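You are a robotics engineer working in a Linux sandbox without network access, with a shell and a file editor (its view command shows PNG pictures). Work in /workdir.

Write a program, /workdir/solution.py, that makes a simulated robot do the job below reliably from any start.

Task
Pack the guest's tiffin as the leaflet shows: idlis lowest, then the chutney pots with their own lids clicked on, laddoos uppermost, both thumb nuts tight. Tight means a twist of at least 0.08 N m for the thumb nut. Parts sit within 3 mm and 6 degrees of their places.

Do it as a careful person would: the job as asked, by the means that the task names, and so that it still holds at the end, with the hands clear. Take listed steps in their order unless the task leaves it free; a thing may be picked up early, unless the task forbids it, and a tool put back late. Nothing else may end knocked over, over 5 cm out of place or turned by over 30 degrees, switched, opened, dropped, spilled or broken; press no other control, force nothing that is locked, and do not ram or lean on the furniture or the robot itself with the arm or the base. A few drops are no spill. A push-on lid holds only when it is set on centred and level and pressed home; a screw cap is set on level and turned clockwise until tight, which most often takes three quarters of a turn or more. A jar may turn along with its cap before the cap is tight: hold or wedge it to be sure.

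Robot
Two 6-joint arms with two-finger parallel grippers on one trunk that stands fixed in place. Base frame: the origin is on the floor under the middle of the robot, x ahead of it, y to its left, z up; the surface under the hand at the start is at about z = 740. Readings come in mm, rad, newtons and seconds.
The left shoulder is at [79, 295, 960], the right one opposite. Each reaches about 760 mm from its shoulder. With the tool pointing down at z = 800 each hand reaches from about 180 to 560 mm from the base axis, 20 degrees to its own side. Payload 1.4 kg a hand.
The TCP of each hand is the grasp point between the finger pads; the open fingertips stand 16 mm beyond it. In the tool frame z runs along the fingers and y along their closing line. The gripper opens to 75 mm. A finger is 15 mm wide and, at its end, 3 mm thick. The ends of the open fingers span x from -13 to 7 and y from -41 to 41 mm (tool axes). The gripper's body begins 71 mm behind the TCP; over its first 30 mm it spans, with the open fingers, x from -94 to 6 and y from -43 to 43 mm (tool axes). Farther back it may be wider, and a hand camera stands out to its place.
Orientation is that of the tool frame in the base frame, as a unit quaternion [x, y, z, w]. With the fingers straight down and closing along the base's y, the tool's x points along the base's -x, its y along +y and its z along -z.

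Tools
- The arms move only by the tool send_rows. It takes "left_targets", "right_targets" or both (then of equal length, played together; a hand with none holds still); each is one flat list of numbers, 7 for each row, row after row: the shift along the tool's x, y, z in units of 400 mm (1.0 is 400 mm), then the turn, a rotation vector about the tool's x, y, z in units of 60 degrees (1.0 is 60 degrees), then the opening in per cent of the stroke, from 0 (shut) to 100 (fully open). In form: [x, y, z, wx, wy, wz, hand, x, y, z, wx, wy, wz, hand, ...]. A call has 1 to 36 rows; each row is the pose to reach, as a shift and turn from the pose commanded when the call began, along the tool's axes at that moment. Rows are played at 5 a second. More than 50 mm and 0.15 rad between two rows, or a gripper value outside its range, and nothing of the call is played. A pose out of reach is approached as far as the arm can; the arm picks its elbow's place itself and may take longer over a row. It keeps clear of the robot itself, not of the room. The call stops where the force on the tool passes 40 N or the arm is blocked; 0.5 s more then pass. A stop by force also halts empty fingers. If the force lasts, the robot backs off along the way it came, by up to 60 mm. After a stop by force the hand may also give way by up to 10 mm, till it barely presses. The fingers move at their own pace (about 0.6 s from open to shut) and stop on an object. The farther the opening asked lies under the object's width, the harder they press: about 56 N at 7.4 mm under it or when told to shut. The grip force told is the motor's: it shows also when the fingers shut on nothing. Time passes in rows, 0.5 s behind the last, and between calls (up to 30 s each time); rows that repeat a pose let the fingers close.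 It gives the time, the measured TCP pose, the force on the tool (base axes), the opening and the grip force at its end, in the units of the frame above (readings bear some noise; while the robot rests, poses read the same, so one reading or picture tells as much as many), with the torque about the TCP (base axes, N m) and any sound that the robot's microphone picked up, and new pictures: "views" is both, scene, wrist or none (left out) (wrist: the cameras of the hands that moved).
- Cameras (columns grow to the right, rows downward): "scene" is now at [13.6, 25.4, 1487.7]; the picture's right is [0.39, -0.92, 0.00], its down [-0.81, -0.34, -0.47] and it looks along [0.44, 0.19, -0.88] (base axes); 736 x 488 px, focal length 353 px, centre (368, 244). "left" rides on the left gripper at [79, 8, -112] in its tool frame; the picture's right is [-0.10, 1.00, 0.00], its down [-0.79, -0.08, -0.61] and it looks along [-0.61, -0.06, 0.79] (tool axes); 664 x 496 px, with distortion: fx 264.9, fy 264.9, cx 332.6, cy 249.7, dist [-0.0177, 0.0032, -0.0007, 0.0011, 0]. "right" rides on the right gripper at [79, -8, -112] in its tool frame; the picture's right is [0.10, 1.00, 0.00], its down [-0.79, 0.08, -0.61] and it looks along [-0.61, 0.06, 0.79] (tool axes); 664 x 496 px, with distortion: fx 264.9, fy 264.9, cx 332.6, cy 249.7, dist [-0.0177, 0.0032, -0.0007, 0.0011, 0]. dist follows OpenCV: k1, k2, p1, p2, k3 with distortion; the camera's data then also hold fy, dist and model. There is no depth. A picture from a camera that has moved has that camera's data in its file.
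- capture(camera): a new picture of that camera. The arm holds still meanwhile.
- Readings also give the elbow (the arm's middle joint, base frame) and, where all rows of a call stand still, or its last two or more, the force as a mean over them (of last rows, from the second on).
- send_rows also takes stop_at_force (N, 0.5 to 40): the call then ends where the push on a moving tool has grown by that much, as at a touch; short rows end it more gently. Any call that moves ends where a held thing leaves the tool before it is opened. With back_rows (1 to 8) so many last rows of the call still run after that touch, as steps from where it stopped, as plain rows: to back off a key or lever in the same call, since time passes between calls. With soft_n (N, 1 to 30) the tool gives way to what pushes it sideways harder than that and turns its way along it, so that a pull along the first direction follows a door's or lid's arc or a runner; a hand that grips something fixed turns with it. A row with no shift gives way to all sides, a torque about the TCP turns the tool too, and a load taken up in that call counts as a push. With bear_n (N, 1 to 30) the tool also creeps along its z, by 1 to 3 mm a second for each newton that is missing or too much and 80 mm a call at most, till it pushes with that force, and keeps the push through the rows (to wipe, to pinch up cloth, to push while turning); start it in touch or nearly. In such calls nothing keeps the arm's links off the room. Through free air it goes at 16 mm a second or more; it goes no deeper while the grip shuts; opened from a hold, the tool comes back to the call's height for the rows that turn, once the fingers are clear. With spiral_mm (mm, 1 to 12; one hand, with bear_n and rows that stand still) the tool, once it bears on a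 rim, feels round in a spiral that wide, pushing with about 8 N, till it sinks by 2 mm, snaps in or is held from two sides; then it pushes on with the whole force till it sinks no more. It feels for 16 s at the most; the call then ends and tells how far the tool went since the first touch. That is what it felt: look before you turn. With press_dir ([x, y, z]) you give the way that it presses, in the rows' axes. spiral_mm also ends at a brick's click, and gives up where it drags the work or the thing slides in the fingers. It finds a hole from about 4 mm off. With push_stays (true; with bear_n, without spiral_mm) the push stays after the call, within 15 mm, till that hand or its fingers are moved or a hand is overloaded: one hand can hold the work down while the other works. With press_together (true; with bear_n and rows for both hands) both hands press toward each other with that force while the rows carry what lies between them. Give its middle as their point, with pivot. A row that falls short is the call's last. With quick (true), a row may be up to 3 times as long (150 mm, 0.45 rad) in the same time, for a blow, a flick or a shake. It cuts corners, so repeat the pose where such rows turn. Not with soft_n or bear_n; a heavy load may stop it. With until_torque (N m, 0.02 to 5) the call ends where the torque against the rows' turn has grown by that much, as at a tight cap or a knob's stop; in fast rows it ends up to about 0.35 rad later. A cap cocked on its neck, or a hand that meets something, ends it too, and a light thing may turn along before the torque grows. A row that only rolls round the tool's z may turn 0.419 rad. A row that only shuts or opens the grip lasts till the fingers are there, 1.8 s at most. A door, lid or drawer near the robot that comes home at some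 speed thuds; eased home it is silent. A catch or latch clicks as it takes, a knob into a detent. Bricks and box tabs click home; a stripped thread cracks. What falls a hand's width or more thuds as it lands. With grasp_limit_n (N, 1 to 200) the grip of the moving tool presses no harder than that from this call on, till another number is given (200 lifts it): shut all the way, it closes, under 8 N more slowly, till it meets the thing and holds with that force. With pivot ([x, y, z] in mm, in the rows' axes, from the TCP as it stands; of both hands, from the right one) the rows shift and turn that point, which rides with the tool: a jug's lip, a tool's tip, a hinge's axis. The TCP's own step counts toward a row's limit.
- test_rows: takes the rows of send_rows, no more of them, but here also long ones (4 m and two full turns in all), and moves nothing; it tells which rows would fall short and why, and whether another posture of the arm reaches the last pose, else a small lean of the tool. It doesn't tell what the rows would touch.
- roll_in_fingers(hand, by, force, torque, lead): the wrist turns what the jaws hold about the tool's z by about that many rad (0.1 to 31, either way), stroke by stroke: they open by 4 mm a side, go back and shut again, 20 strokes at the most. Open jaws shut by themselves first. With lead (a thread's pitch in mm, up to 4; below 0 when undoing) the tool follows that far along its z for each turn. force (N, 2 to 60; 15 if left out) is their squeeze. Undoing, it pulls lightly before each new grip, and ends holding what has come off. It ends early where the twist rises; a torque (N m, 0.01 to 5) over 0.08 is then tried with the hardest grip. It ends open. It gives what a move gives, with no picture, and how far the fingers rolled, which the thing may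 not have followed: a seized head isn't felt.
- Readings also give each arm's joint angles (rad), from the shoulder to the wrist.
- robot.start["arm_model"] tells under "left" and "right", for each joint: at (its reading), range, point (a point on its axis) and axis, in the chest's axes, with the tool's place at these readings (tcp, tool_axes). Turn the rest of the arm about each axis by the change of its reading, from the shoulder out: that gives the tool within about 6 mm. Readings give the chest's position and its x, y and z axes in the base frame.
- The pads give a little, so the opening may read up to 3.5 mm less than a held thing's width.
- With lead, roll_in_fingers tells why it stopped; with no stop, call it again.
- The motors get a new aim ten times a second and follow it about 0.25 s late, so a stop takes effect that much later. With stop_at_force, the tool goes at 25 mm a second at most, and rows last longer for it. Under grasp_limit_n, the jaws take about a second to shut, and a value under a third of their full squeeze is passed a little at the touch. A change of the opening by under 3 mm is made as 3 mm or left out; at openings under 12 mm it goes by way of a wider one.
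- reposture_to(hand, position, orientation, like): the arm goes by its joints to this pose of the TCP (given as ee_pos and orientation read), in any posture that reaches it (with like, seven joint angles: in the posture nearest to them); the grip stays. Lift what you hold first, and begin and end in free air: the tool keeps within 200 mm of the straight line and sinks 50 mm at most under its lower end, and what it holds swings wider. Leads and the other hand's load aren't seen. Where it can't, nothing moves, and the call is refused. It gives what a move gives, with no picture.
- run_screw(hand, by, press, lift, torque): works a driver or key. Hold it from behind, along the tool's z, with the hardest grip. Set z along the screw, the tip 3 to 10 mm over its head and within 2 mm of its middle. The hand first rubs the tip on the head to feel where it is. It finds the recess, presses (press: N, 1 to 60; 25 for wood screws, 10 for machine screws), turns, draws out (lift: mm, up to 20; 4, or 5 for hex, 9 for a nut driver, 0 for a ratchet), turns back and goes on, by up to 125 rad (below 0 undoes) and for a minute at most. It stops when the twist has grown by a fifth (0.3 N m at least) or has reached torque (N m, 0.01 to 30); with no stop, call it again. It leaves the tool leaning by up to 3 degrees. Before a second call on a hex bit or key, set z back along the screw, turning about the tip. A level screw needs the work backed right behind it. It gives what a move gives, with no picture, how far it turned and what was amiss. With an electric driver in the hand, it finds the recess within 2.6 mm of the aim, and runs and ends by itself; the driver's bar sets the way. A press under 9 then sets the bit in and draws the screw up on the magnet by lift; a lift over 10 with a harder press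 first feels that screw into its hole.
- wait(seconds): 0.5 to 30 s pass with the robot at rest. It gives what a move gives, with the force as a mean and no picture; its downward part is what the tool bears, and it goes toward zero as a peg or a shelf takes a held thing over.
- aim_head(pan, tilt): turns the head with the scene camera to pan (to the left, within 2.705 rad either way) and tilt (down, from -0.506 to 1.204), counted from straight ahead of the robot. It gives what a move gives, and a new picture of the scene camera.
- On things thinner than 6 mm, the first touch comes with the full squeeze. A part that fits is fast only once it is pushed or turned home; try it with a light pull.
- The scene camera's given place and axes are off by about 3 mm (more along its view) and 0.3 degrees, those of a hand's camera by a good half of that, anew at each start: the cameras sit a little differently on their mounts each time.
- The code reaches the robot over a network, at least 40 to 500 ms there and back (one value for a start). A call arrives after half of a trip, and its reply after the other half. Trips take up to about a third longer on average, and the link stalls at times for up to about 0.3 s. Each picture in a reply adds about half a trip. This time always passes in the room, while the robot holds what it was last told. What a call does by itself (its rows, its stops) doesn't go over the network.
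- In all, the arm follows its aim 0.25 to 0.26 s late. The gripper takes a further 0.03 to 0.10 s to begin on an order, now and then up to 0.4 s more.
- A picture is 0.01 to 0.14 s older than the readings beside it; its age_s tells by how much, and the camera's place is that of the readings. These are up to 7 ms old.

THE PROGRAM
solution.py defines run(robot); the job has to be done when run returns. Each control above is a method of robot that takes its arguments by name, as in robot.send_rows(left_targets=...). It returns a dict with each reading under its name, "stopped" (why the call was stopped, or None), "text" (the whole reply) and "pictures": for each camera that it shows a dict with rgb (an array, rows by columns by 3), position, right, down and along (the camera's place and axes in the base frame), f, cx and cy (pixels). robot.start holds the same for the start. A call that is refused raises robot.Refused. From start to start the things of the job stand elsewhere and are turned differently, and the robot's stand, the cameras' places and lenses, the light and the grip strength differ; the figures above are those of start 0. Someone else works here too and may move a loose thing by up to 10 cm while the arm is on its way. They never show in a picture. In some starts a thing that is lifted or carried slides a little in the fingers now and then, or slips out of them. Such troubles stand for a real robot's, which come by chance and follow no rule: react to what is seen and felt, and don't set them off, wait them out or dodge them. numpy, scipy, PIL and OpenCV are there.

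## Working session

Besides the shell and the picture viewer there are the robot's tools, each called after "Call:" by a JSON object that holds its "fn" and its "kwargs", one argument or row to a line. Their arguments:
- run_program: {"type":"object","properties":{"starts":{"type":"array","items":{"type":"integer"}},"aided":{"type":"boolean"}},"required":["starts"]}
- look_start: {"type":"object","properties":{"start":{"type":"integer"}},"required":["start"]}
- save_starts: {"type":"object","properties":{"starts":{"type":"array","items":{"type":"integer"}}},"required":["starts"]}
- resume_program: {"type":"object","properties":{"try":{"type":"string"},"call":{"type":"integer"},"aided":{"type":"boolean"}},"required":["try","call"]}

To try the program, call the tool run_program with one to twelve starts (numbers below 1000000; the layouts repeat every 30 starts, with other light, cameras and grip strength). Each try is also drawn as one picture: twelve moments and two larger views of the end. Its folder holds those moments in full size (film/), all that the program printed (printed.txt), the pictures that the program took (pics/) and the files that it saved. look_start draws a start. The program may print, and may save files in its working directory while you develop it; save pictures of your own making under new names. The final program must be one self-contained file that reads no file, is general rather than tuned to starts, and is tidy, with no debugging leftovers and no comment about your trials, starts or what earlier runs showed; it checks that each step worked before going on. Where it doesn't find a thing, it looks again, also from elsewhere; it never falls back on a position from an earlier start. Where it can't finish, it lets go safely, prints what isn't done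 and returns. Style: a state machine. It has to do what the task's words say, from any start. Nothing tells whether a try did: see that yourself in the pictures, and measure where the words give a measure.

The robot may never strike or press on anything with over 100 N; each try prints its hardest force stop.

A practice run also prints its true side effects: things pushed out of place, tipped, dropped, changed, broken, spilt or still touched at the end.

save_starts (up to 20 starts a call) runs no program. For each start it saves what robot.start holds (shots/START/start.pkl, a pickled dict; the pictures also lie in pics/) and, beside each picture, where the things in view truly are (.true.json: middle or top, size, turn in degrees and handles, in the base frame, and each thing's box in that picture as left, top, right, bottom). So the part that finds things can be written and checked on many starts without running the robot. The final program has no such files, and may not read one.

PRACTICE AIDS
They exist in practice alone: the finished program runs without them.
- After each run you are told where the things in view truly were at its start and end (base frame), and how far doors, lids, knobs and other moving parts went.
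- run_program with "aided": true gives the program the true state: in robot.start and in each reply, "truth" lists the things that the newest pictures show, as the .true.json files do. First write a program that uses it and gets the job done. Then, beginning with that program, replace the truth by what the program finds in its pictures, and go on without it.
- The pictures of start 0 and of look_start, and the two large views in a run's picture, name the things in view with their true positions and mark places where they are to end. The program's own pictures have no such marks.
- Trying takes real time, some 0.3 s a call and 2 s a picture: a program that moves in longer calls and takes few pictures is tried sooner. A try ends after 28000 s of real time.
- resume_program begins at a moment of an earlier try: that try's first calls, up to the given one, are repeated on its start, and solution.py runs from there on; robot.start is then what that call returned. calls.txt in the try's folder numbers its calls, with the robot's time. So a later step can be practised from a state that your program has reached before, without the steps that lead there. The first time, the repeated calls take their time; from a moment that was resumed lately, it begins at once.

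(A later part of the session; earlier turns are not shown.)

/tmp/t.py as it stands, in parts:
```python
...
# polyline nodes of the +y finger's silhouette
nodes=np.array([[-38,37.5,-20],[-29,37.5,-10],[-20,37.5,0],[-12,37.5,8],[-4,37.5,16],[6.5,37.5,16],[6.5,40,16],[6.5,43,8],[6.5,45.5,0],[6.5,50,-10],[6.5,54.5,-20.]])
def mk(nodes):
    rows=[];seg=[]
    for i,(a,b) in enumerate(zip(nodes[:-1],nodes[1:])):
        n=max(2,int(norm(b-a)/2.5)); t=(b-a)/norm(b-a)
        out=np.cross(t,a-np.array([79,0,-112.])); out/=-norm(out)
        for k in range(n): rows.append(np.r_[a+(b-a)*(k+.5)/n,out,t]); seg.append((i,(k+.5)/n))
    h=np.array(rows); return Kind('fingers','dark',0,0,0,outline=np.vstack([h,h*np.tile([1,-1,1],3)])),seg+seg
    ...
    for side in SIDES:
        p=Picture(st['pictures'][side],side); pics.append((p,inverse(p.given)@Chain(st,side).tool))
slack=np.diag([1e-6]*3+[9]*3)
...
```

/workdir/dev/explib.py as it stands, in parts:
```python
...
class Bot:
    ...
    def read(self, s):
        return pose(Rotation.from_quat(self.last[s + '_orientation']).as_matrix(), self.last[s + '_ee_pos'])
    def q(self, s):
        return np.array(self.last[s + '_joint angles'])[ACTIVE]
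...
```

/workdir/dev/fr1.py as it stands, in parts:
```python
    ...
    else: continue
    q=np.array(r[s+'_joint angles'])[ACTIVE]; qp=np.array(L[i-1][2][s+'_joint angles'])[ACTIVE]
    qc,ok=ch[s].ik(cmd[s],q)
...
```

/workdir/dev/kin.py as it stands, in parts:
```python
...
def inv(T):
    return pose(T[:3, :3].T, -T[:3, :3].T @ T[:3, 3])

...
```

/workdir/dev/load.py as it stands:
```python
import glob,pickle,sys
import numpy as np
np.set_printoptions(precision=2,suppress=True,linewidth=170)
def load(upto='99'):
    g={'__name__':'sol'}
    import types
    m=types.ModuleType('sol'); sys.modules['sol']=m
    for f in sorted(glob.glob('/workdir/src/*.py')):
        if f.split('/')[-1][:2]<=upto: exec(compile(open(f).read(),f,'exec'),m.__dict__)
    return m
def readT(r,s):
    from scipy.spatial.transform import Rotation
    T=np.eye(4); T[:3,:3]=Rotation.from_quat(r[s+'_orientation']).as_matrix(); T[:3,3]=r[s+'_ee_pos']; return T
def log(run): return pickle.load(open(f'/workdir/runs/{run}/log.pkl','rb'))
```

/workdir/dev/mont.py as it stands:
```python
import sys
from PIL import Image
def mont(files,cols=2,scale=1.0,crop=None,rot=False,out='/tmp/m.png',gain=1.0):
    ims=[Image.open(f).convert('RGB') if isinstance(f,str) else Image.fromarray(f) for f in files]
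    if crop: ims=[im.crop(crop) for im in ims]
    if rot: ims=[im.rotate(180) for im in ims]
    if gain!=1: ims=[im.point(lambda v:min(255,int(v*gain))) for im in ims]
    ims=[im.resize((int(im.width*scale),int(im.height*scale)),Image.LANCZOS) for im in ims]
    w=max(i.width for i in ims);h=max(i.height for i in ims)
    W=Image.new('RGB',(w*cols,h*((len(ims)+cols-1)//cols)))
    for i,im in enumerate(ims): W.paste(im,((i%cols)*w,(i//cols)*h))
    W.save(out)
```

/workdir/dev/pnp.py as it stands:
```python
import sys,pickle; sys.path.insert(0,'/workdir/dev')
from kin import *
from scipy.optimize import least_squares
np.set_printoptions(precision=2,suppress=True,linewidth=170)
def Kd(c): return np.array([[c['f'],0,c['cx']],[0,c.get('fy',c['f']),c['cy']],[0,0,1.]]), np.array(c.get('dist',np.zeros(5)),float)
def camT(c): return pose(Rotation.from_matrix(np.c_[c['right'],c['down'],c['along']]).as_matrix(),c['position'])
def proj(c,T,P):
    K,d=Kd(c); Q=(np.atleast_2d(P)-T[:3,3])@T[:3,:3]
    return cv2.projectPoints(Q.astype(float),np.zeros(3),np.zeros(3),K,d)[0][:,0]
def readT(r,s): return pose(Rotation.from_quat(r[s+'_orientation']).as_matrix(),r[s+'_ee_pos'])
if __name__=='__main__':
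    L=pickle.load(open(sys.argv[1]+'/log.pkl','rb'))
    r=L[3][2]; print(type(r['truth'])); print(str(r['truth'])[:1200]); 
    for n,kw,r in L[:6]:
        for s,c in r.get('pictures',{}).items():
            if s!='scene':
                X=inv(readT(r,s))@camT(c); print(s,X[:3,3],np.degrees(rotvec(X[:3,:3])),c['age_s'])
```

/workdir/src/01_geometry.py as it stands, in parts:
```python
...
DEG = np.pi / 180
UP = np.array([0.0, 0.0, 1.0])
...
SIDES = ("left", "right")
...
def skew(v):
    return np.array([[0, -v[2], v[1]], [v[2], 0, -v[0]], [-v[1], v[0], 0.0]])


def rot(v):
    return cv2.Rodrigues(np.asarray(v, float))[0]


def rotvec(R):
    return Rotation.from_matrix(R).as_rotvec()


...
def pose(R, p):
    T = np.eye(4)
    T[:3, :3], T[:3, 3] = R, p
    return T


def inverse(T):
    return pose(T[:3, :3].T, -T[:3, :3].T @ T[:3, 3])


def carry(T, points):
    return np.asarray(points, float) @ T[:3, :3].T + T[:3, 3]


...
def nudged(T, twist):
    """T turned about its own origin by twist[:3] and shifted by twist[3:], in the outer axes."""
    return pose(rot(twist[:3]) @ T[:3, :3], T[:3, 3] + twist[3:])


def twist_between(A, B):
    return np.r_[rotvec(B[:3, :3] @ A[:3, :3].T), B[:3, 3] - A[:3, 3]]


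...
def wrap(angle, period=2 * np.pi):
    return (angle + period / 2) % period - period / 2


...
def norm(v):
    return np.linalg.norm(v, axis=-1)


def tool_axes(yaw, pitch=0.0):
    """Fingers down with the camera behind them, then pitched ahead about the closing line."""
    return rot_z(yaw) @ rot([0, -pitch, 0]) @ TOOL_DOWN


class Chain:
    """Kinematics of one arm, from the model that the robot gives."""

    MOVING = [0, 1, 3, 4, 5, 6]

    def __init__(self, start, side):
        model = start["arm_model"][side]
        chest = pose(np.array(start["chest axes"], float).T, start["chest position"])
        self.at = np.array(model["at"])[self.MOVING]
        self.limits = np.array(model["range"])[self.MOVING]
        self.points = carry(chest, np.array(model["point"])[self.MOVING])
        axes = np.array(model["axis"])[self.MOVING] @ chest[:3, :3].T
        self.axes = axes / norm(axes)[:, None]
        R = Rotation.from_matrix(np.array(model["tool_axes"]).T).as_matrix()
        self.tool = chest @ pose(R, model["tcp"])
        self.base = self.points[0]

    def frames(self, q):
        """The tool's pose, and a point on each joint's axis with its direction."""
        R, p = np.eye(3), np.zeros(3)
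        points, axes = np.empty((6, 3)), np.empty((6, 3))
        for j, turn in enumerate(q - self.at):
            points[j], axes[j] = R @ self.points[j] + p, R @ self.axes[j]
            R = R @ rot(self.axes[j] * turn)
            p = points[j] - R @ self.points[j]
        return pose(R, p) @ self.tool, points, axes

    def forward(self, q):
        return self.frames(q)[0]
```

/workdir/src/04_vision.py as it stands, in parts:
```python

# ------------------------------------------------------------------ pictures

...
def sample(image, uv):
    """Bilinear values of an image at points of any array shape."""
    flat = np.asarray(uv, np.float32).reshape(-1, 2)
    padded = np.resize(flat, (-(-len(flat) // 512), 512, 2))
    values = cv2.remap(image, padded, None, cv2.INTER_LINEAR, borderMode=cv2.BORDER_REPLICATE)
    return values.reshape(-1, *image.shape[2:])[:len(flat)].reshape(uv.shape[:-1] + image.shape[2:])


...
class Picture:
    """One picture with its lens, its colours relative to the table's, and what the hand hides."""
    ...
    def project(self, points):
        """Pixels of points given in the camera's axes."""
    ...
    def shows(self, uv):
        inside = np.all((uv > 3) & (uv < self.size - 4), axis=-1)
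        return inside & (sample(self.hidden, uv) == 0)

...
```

View /tmp/m.png

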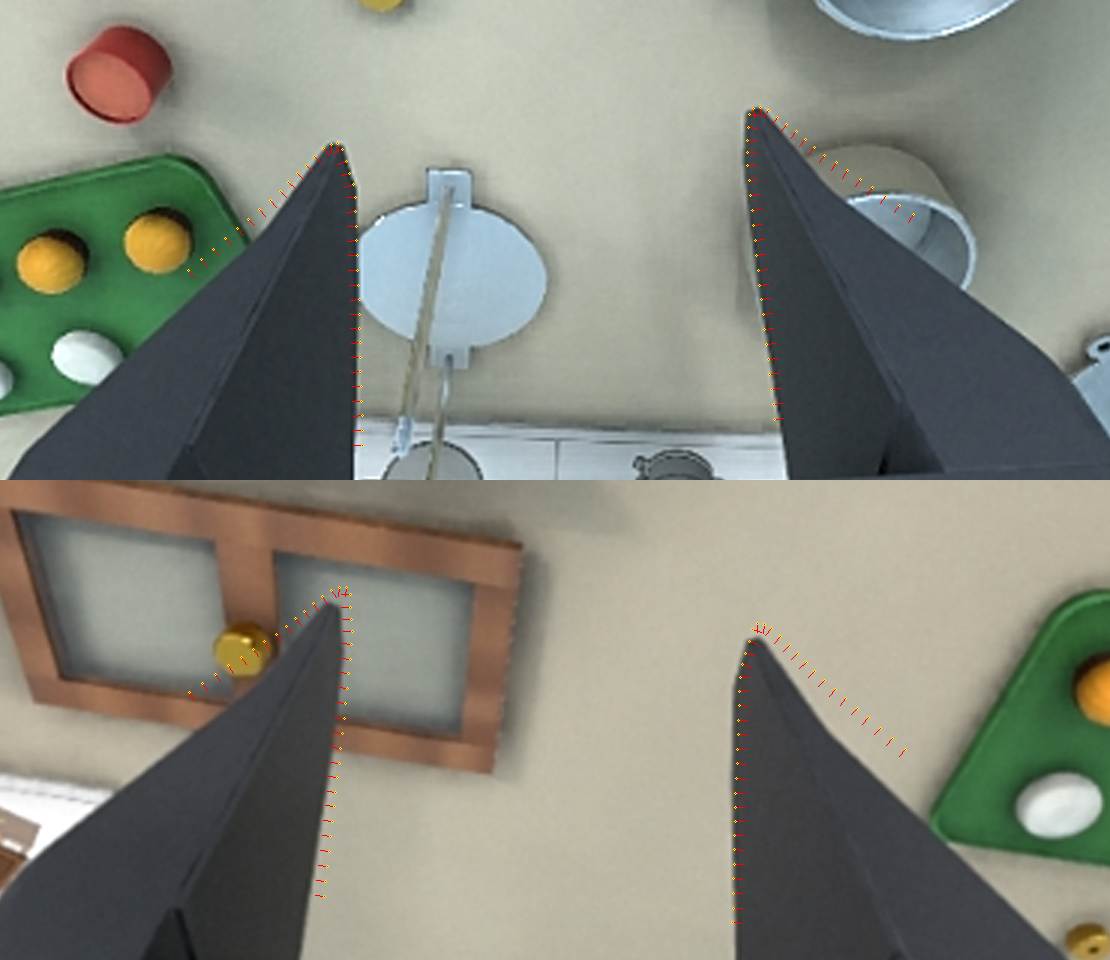

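```bash
cd /workdir; sed -i 's/out\/=-norm(out)/out\/=norm(out)/; s/\[6.5,40,16\],\[6.5,43,8\],\[6.5,45.5,0\],\[6.5,50,-10\],\[6.5,54.5,-20.\]/[6.0,39.5,16],[6.3,41.3,8],[6.5,42.7,0],[6.5,46.3,-10],[6.5,50,-20.]/; s/\[6.5,37.5,16\]/[6.0,38.3,16]/' /tmp/t.py; sed -i 's/Chain(st,side).tool/readT(st,side)/' /tmp/t.py; time python3 /tmp/t.py
```

```text
56 [-0.1  -0.22  0.06] [1.35 1.08 1.51] [0.55 0.38]
60 [-0.01 -0.26 -0.2 ] [1.34 1.09 1.55] [0.95 0.16]
60 [ 0.01 -0.26 -0.05] [1.34 1.09 1.56] [0.95 0.15]
60 [-0.   -0.26 -0.02] [1.34 1.09 1.55] [0.95 0.15]
60 [-0.   -0.26  0.01] [1.34 1.09 1.55] [0.95 0.15]
60 [-0.01 -0.26 -0.  ] [1.34 1.09 1.55] [0.95 0.15]
[[-37.5, 38.7, -20.7], [-28.6, 38.1, -10.6], [-19.1, 37.5, 0.1], [-12.1, 37.3, 7.3], [-4.7, 37.3, 15.5], [5.6, 37.3, 15.5], [6.3, 39.8, 15.6], [6.1, 41.3, 8.3], [6.1, 42.8, -0.1], [6.2, 44.8, -11.2], [6.4, 48.3, -20.5]]
[1.11 1.07 1.73]
real	0m6.400s
user	0m7.347s
sys	0m0.726s
```

```bash
cd /workdir; cat dev/cal3.py; cat > /tmp/a.py <<'E'
import sys; sys.path.insert(0,'/workdir/dev')
from load import *; load('04'); from sol import *
for run in ('009_start0','009_start2'):
  L=log(run)
  for side in SIDES:
    M=[];D=[]
    ch=Chain(L[0][2],side)
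    for n,k,r in L:
        if side in r.get('pictures',{}):
            p=Picture(r['pictures'][side],side,np.ones(3)); m=inverse(readT(r,side))@p.given
            M.append(np.r_[m[:3,3],rotvec(m[:3,:3])/DEG])
            t=twist_between(ch.forward(np.array(r[side+'_joint angles'])[Chain.MOVING]),readT(r,side)); D.append(np.r_[t[:3]/DEG,t[3:]])
    M=np.array(M); print(side,M[0],M[1:].mean(0),M[1:].std(0),'\n   fk',np.mean(D,0),np.std(D,0))
print(repr(L[5][2]['pictures']['left']['right'].tolist()))
print(L[5][2]['text'])
E
python3 /tmp/a.py
```

```text
from cal1 import *
def grav(ch,q):
    T,pts,axes=ch.fk(q,True)
    coms=[(pts[1]+pts[2])/2,(pts[2]+pts[3])/2,pts[4],T[:3,3]+T[:3,:3]@np.array([-35,0,-100.])]
    ms=[1.4,1.0,0.8,0.8]; first=[1,2,3,5]
    tau=np.zeros(6)
    for c,m,f in zip(coms,ms,first):
        for j in range(f+1): tau[j]+=axes[j]@np.cross((c-pts[j])/1000,[0,0,-9.81*m])
    return tau
for run in sys.argv[1:]:
  st,res=solve(run)
  for side in ['right']:
    ch=Chain(st,side); D=[d for d in res if d['side']==side and d['rms']<0.5]
    X0=[inv(d['M'])@camT(d['c']) for d in D]
    X=pose(Rotation.from_matrix([x[:3,:3] for x in X0]).mean().as_matrix(),np.mean([x[:3,3] for x in X0],0))
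    G=[grav(ch,d['q']) for d in D]
    for mode in ['cam+f','cam+back','cam+back+sag','cam+back+sag+f','cam+back+sag+base','cam+back+sag+link']:
        def model(x,d,g):
            q=d['q']+np.radians(x[:6])
            if 'sag' in mode: q=q+np.radians(x[12:18])*g
            if 'back' in mode: q=q-np.radians(x[18:24])*np.sign(d['q']-d['qp'])
            if 'link' in mode: q=q+x[25:31]/100*(d['q']-ch.q0)
            T=ch.fk(q)@inv(ch.fk(d['q']))@d['M']
            if 'base' in mode: T=pose(rot(np.radians(x[25:28])/3),x[28:31]*2)@T
            return T@pose(rot(np.radians(x[6:9])),x[9:12])
        def cam(x,d):
            c=dict(d['c'])
            if '+f' in mode: c['f']*=1+x[24]/100; c['fy']*=1+x[24]/100
            return c
        def f(x):
            return np.concatenate([(proj(cam(x,d),model(x,d,g)@X,d['P'])-d['uv']).ravel() for d,g in zip(D,G)]+[x[:6]/5,x[6:9]/0.2,x[9:12]/1.5,x[12:18]/.5,x[18:]/1])
        o=least_squares(f,np.zeros(31)); x=o.x
        print('  ',mode,'rms %.2f'%np.sqrt(np.mean(o.fun[:-31]**2)),x[:6],x[6:12],x[12:18] if 'sag' in mode else '',x[18:24] if 'back' in mode else '',x[24:] if mode[-1] in 'fek' else '')
left [  78.22    8.17 -111.44  -28.38  -31.27   91.9 ] [  78.68    8.27 -111.27  -28.39  -31.35   91.78] [0.46 0.4  0.18 0.06 0.07 0.04] 
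   fk [ 0.01  0.   -0.01 -0.2  -0.03 -0.04] [0.07 0.06 0.04 0.22 0.23 0.29]
right [  78.8    -7.63 -112.35  -30.59  -27.64   81.17] [  78.65   -7.62 -112.5   -30.53  -27.67   81.16] [0.34 0.23 0.12 0.03 0.06 0.04] 
   fk [ 0.01 -0.03  0.01  0.12  0.15 -0.13] [0.05 0.06 0.06 0.24 0.14 0.18]
left [  78.85    6.69 -111.16  -28.51  -31.4    91.73] [  79.22    7.   -111.35  -28.48  -31.38   91.69] [0.61 0.46 0.28 0.07 0.05 0.04] 
   fk [-0.01 -0.03  0.03 -0.29  0.12  0.2 ] [0.06 0.08 0.05 0.41 0.35 0.28]
right [  78.83   -8.38 -112.51  -30.6   -27.66   80.97] [  79.2    -8.1  -112.42  -30.62  -27.73   81.  ] [0.21 0.24 0.1  0.07 0.03 0.03] 
   fk [-0.02 -0.01 -0.03 -0.03 -0.13 -0.01] [0.05 0.08 0.06 0.16 0.16 0.22]
[0.0921, 0.9957, 0.0041]
clock: 9.7
left_ee_pos: [331.2, 519.3, 977.8]
left_orientation: [-0.002, 1.0, 0.002, 0.002]
left_ft_force: [-1.4, -0.5, -1.2]
left_mean force: [-5.4, -3.33, -2.88]
left_ft_torque: [0.0, -0.06, 0.01]
left_width: 75.0
left_grip_force: 0.0
left_joint angles: [-0.609, 0.435, 0.0, 1.3, 1.4, 1.571, -0.604]
left_elbow: [167.9, 375.0, 1199.1]
right_ee_pos: [129.2, -560.6, 998.7]
right_orientation: [0.607, 0.79, -0.055, 0.065]
right_ft_force: [-0.2, 0.8, -1.2]
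right_mean force: [-0.1, 0.38, -0.84]
right_ft_torque: [-0.04, 0.04, 0.03]
right_width: 75.0
right_grip_force: 0.0
right_joint angles: [-1.307, 0.002, 0.0, 1.733, 1.236, 1.578, 0.0]
right_elbow: [65.1, -320.1, 1223.9]
left joints allow a turn about the tool's z of: [1.396, -2.793]
chest position: [0.1, 0.1, 960.0]
chest axes: [[1.0, 0.0, 0.0], [0.0, 1.0, 0.0], [0.0, 0.0, 1.0]]
head pan, tilt: [-0.15, 1.002]
```

```bash
cd /workdir; python3 - <<'E'
s=open('src/01_geometry.py').read()
i=s.index('class Chain:')
s=s[:i]+'''def lever(arm):
    """Carries a twist over to a point at the end of a rigid arm."""
    A = np.eye(6)
    A[3:, :3] = -skew(arm)
    return A


def in_axes(T):
    """Turns a twist given in the axes of T into the outer axes."""
    return np.kron(np.eye(2), T[:3, :3])


class Chain:
    """Kinematics of one arm: a swivel, three parallel hinges and a wrist of two crossing axes."""

    MOVING = [0, 1, 3, 4, 5, 6]

    def __init__(self, start, side):
        model = start["arm_model"][side]
        chest = pose(np.array(start["chest axes"], float).T, start["chest position"])
        self.at = np.array(model["at"])[self.MOVING]
        self.limits = np.array(model["range"])[self.MOVING]
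        self.points = carry(chest, np.array(model["point"])[self.MOVING])
        axes = np.array(model["axis"])[self.MOVING] @ chest[:3, :3].T
        self.axes = axes / norm(axes)[:, None]
        R = Rotation.from_matrix(np.array(model["tool_axes"]).T).as_matrix()
        self.tool = chest @ pose(R, model["tcp"])
        self.base = self.points[0]
        self.wrist = self.points[5] + self.axes[5] * (self.axes[5] @ (self.points[4] - self.points[5]))

    def frames(self, q):
        """The tool's pose, and a point on each joint's axis with its direction."""
        R, p = np.eye(3), np.zeros(3)
        points, axes = np.empty((6, 3)), np.empty((6, 3))
        for j, turn in enumerate(q - self.at):
            points[j], axes[j] = R @ self.points[j] + p, R @ self.axes[j]
            R = R @ rot(self.axes[j] * turn)
            p = points[j] - R @ self.points[j]
        return pose(R, p) @ self.tool, points, axes

    def forward(self, q):
        return self.frames(q)[0]

    def angles(self, poses):
        """Swivel, shoulder, elbow, pitch, sweep and roll for tool poses, counted from arbitrary zeros."""
        moved = poses @ inverse(self.tool)
        R = moved[..., :3, :3]
        wrist = R @ self.wrist + moved[..., :3, 3] - self.base
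        spindle, mark = R @ self.axes[5], R @ self.axes[4]
        swivel = np.arctan2(wrist[..., 1], wrist[..., 0])
        out = np.stack([np.cos(swivel), np.sin(swivel), 0 * swivel], axis=-1)
        across = np.cross(UP, out)
        sweep = np.cross(across, spindle)
        sweep /= norm(sweep)[..., None] + 1e-9

        def flat(v, along):
            return np.sum(v * along, axis=-1) + 1j * v[..., 2]

        rest = np.cross(self.axes[1], UP)
        shoulder, elbow, hinge, end, pointer = flat(np.array(
            [*(self.points[1:4] - self.base), self.wrist - self.base, self.axes[4]]), rest)
        pitch = flat(sweep, out) / pointer
        span = flat(wrist, out) - pitch * (end - hinge) - shoulder
        upper, lower = abs(elbow - shoulder), abs(hinge - elbow)
        with np.errstate(invalid="ignore"):
            bend = np.arccos((abs(span) ** 2 - upper ** 2 - lower ** 2) / (2 * upper * lower))
        lift = np.angle(span) + np.arctan2(lower * np.sin(bend), upper + lower * np.cos(bend))
        roll = np.arctan2(np.sum(np.cross(sweep, mark) * spindle, axis=-1), np.sum(sweep * mark, axis=-1))
        return np.stack([-swivel, -lift, bend, lift - bend - np.angle(pitch),
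                         np.arccos(np.clip(np.sum(across * spindle, axis=-1), -1, 1)), roll], axis=-1)

    def solve(self, poses):
        """Joint angles for any array of tool poses; not a number where the arm is too short."""
        middle = self.limits.mean(axis=1)
        return middle + wrap(self.angles(poses) - self.angles(self.tool) + self.at - middle)

    def leeway(self, q):
        """How far joint angles stay from the ends of their ranges and from a stretched elbow."""
        room = np.minimum(q - self.limits[:, 0], self.limits[:, 1] - q).min(axis=-1)
        bend = q[..., 2] - self.at[2] + self.angles(self.tool)[2]
        return np.nan_to_num(np.minimum(room, (bend - 0.25) / 2), nan=-1.0)


'''
open('src/01_geometry.py','w').write(s)
E
cat > /tmp/a.py <<'E'
import sys,time; sys.path.insert(0,'/workdir/dev')
from load import *; load('04'); from sol import *
rng=np.random.default_rng(0)
for s in (0,5,28):
  st=pickle.load(open(f'shots/{s}/start.pkl','rb'))
  for side in SIDES:
    ch=Chain(st,side)
    Q=rng.uniform([-1.3,-.5,.3,-1.4,.6,-2],[1.3,1.4,2.3,1.5,2.5,2],(500,6))
    T=np.array([ch.forward(q) for q in Q]); t=time.time(); S=ch.solve(T); t=time.time()-t
    e=np.abs(S-Q).max(1); print(np.nanpercentile(e,[50,90,95])*1e3,np.isnan(e).sum(),t,ch.angles(ch.tool)-ch.at, ch.leeway(ch.at))
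for z in (750,800,900,950,1000):
    row=[]
    for pitch in (0,10,20,30,45,60):
        r=np.arange(100,800,5.); T=np.array([pose(tool_axes(0,pitch*DEG),[60+x,-300,z]) for x in r]); ok=ch.leeway(ch.solve(T))>0.06
        row.append((int(r[ok].min()),int(r[ok].max())) if ok.any() else None)
    print(z,row)
E
python3 /tmp/a.py
```

```text
[0.21 0.95 2.59] 0 0.0011706352233886719 [ 0.   -1.57 -0.24 -1.32 -0.   -0.24] 0.2776799999999999
[1350.26 3141.07 3194.69] 0 0.0010540485382080078 [ 0.84 -1.57 -0.24 -1.33  0.    0.42] 0.11257000000000006
[0.17 0.73 1.91] 0 0.001310586929321289 [ 0.   -1.57 -0.24 -1.32  0.   -0.49] 0.2762899999999999
[1430.34 3278.53 3469.61] 0 0.0012221336364746094 [ 1.11 -1.57 -0.24 -1.33  0.    0.55] 0.2916399999999999
[0.05 0.23 0.9 ] 0 0.0013303756713867188 [ 0.   -1.57 -0.24 -1.33 -0.   -0.61] 0.20246000000000008
[1376.53 3407.   3680.14] 0 0.0008625984191894531 [ 1.35 -1.57 -0.24 -1.33 -0.    0.67] 0.29322000000000004
750 [(100, 480), (115, 520), (160, 565), (200, 605), (260, 665), (340, 710)]
800 [(100, 475), (100, 515), (120, 560), (175, 600), (250, 660), (310, 710)]
900 [(100, 445), (100, 490), (100, 530), (100, 575), (120, 645), (185, 700)]
950 [(100, 400), (100, 465), (100, 510), (100, 555), (100, 625), (165, 690)]
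1000 [(125, 325), (100, 420), (100, 480), (100, 530), (100, 600), (130, 670)]
```

```bash
cd /workdir; python3 - <<'E'
import pickle
st=pickle.load(open('shots/0/start.pkl','rb')); print(st['arm_model']['right'])
E
```

```text
{'at': [-0.41748, 0.10071, 0.0, 1.61809, 1.42332, 1.58912, -0.41801], 'range': [[-2.58309, 3.01942], [-1.53589, 2.05949], [0.0, 0.0], [0.03491, 3.05433], [-1.53589, 1.53589], [0.03491, 3.10669], [-2.05949, 2.05949]], 'point': [[60.0, -300.0, -40.9], [78.3, -308.1, 0.0], [78.3, -308.1, 0.0], [102.5, -318.8, 262.7], [332.1, -420.7, 285.9], [368.2, -436.7, 211.9], [331.8, -421.3, 176.6]], 'axis': [[0.0, 0.0, 1.0], [0.4055, 0.9141, 0.0], [0.0, 0.0, 0.0], [0.4055, 0.9141, 0.0], [0.4055, 0.9141, 0.0], [-0.9141, 0.4055, 0.0004], [-0.0078, -0.0166, -0.9998]], 'slides': [False, False, False, False, False, False, False], 'tcp': [286.8, -423.5, 46.0], 'tool_axes': [[-1.0, -0.0005, 0.0079], [-0.0006, 0.9999, -0.0166], [-0.0078, -0.0166, -0.9998]]}
```

```bash
cd /workdir; sed -i 's/return np.stack(\[-swivel, -lift,/return np.stack([swivel * self.axes[0, 2], -lift,/' src/01_geometry.py; python3 /tmp/a.py | head -6; sed -n 1,60p dev/cal1.py | head -30; cat runs/009_start28/calls.txt | head -8
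```

```text
[0.21 0.95 2.59] 0 0.0016598701477050781 [ 0.   -1.57 -0.24 -1.32 -0.   -0.24] 0.2776799999999999
[  0.09   0.52 174.72] 0 0.001417398452758789 [-0.   -1.57 -0.24 -1.33  0.    0.42] 0.11257000000000006
[0.17 0.73 1.91] 0 0.0014350414276123047 [ 0.   -1.57 -0.24 -1.32  0.   -0.49] 0.2762899999999999
[0.06 0.36 1.04] 0 0.0014793872833251953 [-0.   -1.57 -0.24 -1.33  0.    0.55] 0.2916399999999999
[0.05 0.23 0.9 ] 0 0.0013930797576904297 [ 0.   -1.57 -0.24 -1.33 -0.   -0.61] 0.20246000000000008
[0.2  0.9  2.45] 0 0.0014939308166503906 [-0.   -1.57 -0.24 -1.33 -0.    0.67] 0.29322000000000004
from pnp import *
import itertools
def blobs(rgb):
    im=cv2.GaussianBlur(rgb,(0,0),1.0).astype(np.float32)
    r,g,b=im[...,0],im[...,1],im[...,2]
    out=[]
    green=(g>r*1.35)&(g>b*1.15)&(g>20)
    n,lab,st,_=cv2.connectedComponentsWithStats(green.astype(np.uint8))
    if n<2: return out
    big=np.isin(lab,[i for i in range(1,n) if st[i,4]>400])
    inv_=(~big).astype(np.uint8)
    n,lab,st,cen=cv2.connectedComponentsWithStats(inv_,connectivity=4)
    for i in range(1,n):
        x,y,w,h,a=st[i]
        if a<80 or a>5000 or x==0 or y==0 or x+w>=rgb.shape[1] or y+h>=rgb.shape[0]: continue
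        m=lab==i
        col=np.median(im[m],0)
        if col[0]>col[2]*2:
            mm=m&(r>0.55*col[0]); ys,xs=np.nonzero(mm); out.append(('laddoo',xs.mean(),ys.mean()))
        elif col.min()>70: 
            mm=m&(b>0.5*col[2]); ys,xs=np.nonzero(mm); out.append(('small idli',xs.mean(),ys.mean()))
    return out
def solve(run):
    L=pickle.load(open(run+'/log.pkl','rb'))
    tr=[t for t in L[0][2]['truth'] if t['name'] in('laddoo','small idli')]
    P=np.array([t['centre'] for t in tr],float); P[:,2]+=[2 if t['name']=='laddoo' else 1 for t in tr]
    res=[]
    for li,(n,kw,r) in enumerate(L):
        if li==0: continue
        for s,c in r.get('pictures',{}).items():
1 2.1 s reposture_to
2 3.3 s reposture_to
3 4.6 s aim_head
4 6.2 s aim_head
5 9.4 s send_rows
6 11.4 s send_rows
7 14.5 s send_rows
8 17.9 s send_rows
```

```bash
cd /workdir; cat > src/05_belief.py <<'E'
# ------------------------------------------------------------------ estimation

class Belief:
    """A Kalman filter's joint covariance.  The estimates themselves live in their owners."""

    def __init__(self):
        self.P = np.zeros((0, 0))
        self.owners = []

    def enrol(self, owner, sigmas):
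        start = len(self.P)
        owner.slot = slice(start, start + len(sigmas))
        self.P = np.pad(self.P, (0, len(sigmas)))
        self.owners.append(owner)
        self.loosen(owner, sigmas)

    def loosen(self, owner, sigmas):
        self.P[owner.slot, owner.slot] += np.diag(np.square(sigmas))

    def fade(self, owner, kept, sigmas):
        """Keeps only a share of what is known about an error that wanders."""
        self.P[owner.slot] *= kept
        self.P[:, owner.slot] *= kept
        self.loosen(owner, np.sqrt(1 - kept ** 2) * np.asarray(sigmas))

    def redefine(self, owner, slopes):
        """Makes an owner's error the given linear function of all errors."""
        self.P[owner.slot] = slopes @ self.P
        self.P[:, owner.slot] = self.P @ slopes.T

    def surprises(self, measures):
        """For each measure (slopes, misfit), how badly it agrees with the belief and all the others."""
        H, misfit = np.vstack([m[0] for m in measures]), np.concatenate([m[1] for m in measures])
        weight = np.linalg.inv(H @ self.P @ H.T + np.eye(len(H)))
        pull, ends = weight @ misfit, np.cumsum([0] + [len(m[1]) for m in measures])
        return [pull[a:b] @ np.linalg.solve(weight[a:b, a:b], pull[a:b]) for a, b in zip(ends, ends[1:])]

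    def update(self, measure):
        """Takes in a measurement of unit noise; measure() gives its slopes and misfit as things stand."""
        taken = np.zeros(len(self.P))
        for _ in range(3):
            H, misfit = measure()
            gain = np.linalg.solve(H @ self.P @ H.T + np.eye(len(H)), H @ self.P).T
            step = gain @ (misfit + H @ taken) - taken
            for owner in self.owners:
                owner.correct(step[owner.slot])
            taken += step
            if np.abs(step).max() < 0.5:
                break
        self.P -= gain @ H @ self.P
        self.P = (self.P + self.P.T) / 2


def spread(tilt, yaw, side, height):
    """Standard deviations of a twist, from degrees and mm."""
    return np.array([tilt * DEG, tilt * DEG, yaw * DEG, side, side, height])


class Body:
    """A rigid body whose pose on its parent (or in the room) is uncertain."""

    def __init__(self, belief, parent, local, sigmas):
        self.belief, self.parent, self.local = belief, parent, local
        belief.enrol(self, sigmas)

    def correct(self, step):
        self.local = nudged(self.local, step)

    def pose(self):
        return self.local if self.parent is None else self.parent.pose() @ self.local

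    def slopes(self):
        """How this body's twist in the room depends on all errors."""
        if self.parent is None:
            J, axes = np.zeros((6, len(self.belief.P))), np.eye(6)
        else:
            above = self.parent.pose()
            J, axes = lever(above[:3, :3] @ self.local[:3, 3]) @ self.parent.slopes(), in_axes(above)
        J[:, self.slot] += axes
        return J

    def seen_from(self, other):
        """This body's pose in the axes of another, and the slopes of that."""
        mine = self.pose()
        if other is None:
            return mine, self.slopes()
        theirs = other.pose()
        J = self.slopes() - lever(mine[:3, 3] - theirs[:3, 3]) @ other.slopes()
        return inverse(theirs) @ mine, in_axes(theirs).T @ J

    def doubt(self, other=None):
        """Standard deviations of this body's twist in the axes of another."""
        J = self.seen_from(other)[1]
        return np.sqrt(np.sum(J @ self.belief.P * J, axis=1))

    def pass_to(self, parent, sigmas):
        """Rides on another parent from now on; the change may have shifted it."""
        self.local, J = self.seen_from(parent)
        self.parent = parent
        self.belief.redefine(self, J)
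        self.belief.loosen(self, sigmas)

    def reset(self, parent, local, sigmas):
        self.parent, self.local = parent, local
        self.belief.fade(self, 0.0, sigmas)


class Linkage:
    """Tells where an arm's tool truly is: its joints are off their zeros, sag and have play."""

    PLAY = 0.12 * DEG
    SIGMAS = np.array([1.4, 1.4, 1.4, 1.4, 1.4, 2.5, 0.4, 0.4, 0.4, 0.3, 0.3, 0.3, 0.05]) * DEG

    def __init__(self, belief, chain):
        self.belief, self.chain = belief, chain
        self.errors = np.r_[np.zeros(12), self.PLAY]
        self.q, self.reading, self.flank, self.memo = chain.at, chain.tool, 0.0, None
        belief.enrol(self, self.SIGMAS)

    def correct(self, step):
        self.errors, self.memo = self.errors + step, None

    def read(self, q, reading):
        swing = self.chain.angles(reading)[0] - self.chain.angles(self.reading)[0]
        self.flank = np.clip(self.flank - swing / self.PLAY, -1, 1)
        self.q, self.reading, self.memo = q, reading, None

    def bent(self, q, reading):
        """The true pose for a reading, and how its twist depends on the errors."""
        nominal, points, axes = self.chain.frames(q)
        loads = np.sum(np.cross(carry(nominal, GRIPPER_MIDDLE) - points, -UP) * axes, axis=1) / 300
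        share = np.c_[np.eye(6), np.zeros((6, 2)), np.diag(loads)[:, 1:5], np.eye(6)[0] * self.flank]
        true, points, axes = self.chain.frames(q + share @ self.errors)
        lean = rot([*self.errors[6:8], 0])
        true = pose(lean, self.chain.base - lean @ self.chain.base) @ true @ inverse(nominal) @ reading
        J = np.c_[axes, np.cross(axes, true[:3, 3] - points)].T @ share
        J[:, 6:8] = lever(true[:3, 3] - self.chain.base)[:, :2]
        return true, J

    def reading_for(self, true):
        """What the arm must read for its tool to be truly at this pose."""
        reading = true
        for _ in range(3):
            q = self.chain.solve(reading)
            if np.isnan(q).any():
                break
            reading = reading @ inverse(self.bent(q, reading)[0]) @ true
        return reading

    def pose(self):
        self.memo = self.memo or self.bent(self.q, self.reading)
        return self.memo[0]

    def slopes(self):
        self.pose()
        J = np.zeros((6, len(self.belief.P)))
        J[:, self.slot] = self.memo[1]
        return J


E
cat > /tmp/a.py <<'E'
import sys,time; sys.path.insert(0,'/workdir/dev')
from load import *; load('04'); from sol import *
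from mont import mont
ims=[]
for s in (0,2,7,14,21,28):
    L=log(f'009_start{s}'); acc=None
    x,y=np.meshgrid(np.arange(850,100,-2.5),np.arange(850,-600,-2.5),indexing='ij'); P=np.stack([x,y,x*0+740],-1)
    for i in (3,4):
        p=Picture(L[i][2]['pictures']['scene'],'scene'); uv=p.project(carry(inverse(p.given),P)); im=sample(p.rgb,uv)*p.shows(uv)[...,None]
        acc=im if acc is None else np.where((y<100)[...,None],im,acc)
    ims.append(np.clip(acc*1.3,0,255).astype(np.uint8))
mont(ims,cols=2,scale=1.3)
E
python3 /tmp/a.py
```

```text
(no output)
```

View /tmp/m.png

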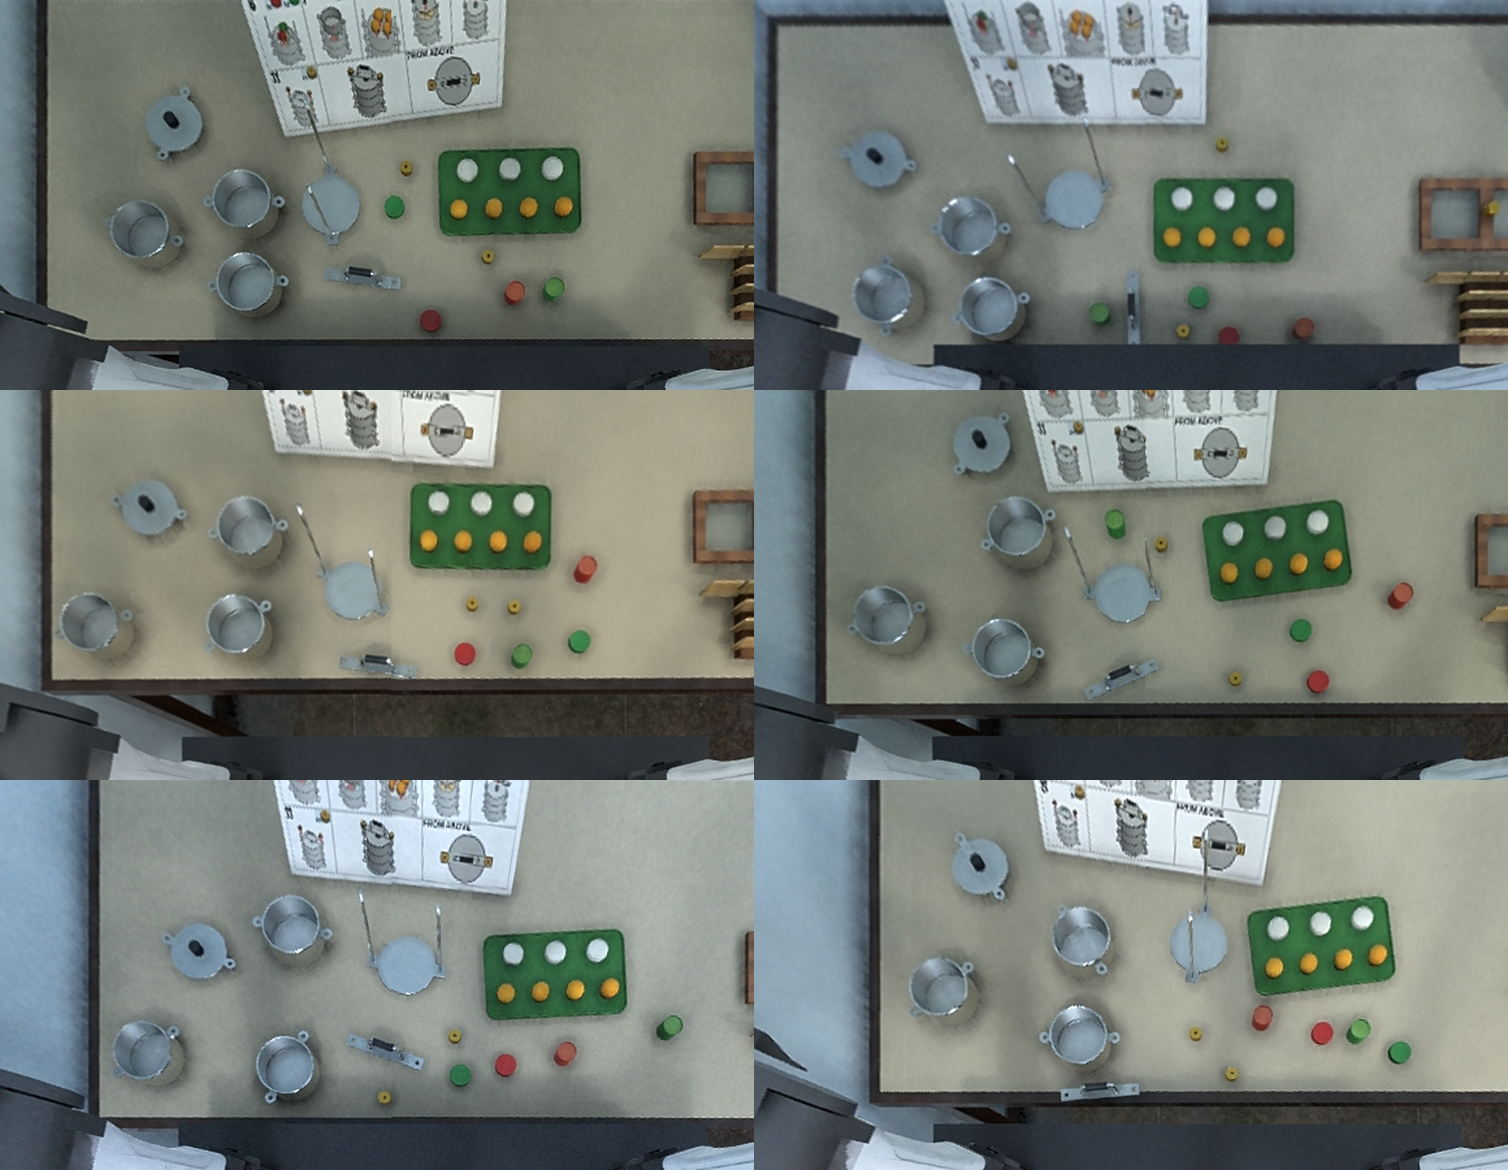

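```bash
cd /workdir; cat > /tmp/a.py <<'E'
import sys,time; sys.path.insert(0,'/workdir/dev')
from load import *; load('04'); from sol import *
from mont import mont
ims=[]
for run in ('007_start0','008_start0'):
  for i,(n,k,r) in enumerate(log(run)):
    for c,d in r.get('pictures',{}).items():
        if i==0: continue
        for side in SIDES:
            if side==c: continue
            p=Picture(d,c,np.ones(3)); Z=inverse(p.given)@readT(r,side)
            uv=p.project(carry(Z,[[-30,0,-50]]))[0]
            if Z[2,3]>0 and p.shows(uv[None])[0] and Z[2,3]<420:
                print(run,i,c,side,r[side+'_width'],uv,inverse(Z)[:3,3])
                h=int(p.focal[0]*115/Z[2,3]); im=np.pad(d['rgb'],((400,400),(400,400),(0,0)))[int(uv[1])+400-h:int(uv[1])+400+h,int(uv[0])+400-h:int(uv[0])+400+h]
                ims.append(cv2.resize(im,(450,450),interpolation=cv2.INTER_CUBIC))
mont(ims[:12],cols=4,gain=2.0)
E
python3 /tmp/a.py
```

```text
007_start0 45 left right 75.0 [192.79  41.76] [ 20.7  441.72 -91.26]
007_start0 53 scene left 74.2 [388.44 291.1 ] [ 178.49 -312.75 -198.07]
008_start0 30 scene left 75.0 [367.27 247.61] [ -23.41 -342.71  -49.67]
008_start0 30 left right 75.0 [482.42  68.61] [ 117.34  463.37 -214.23]
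008_start0 31 scene left 0.0 [367.36 247.57] [ -23.39 -341.78  -49.97]
008_start0 31 left right 75.0 [482.53  70.37] [ 117.54  463.76 -215.39]
008_start0 33 scene left 75.0 [368.11 255.71] [-365.62   -0.82  -50.71]
```

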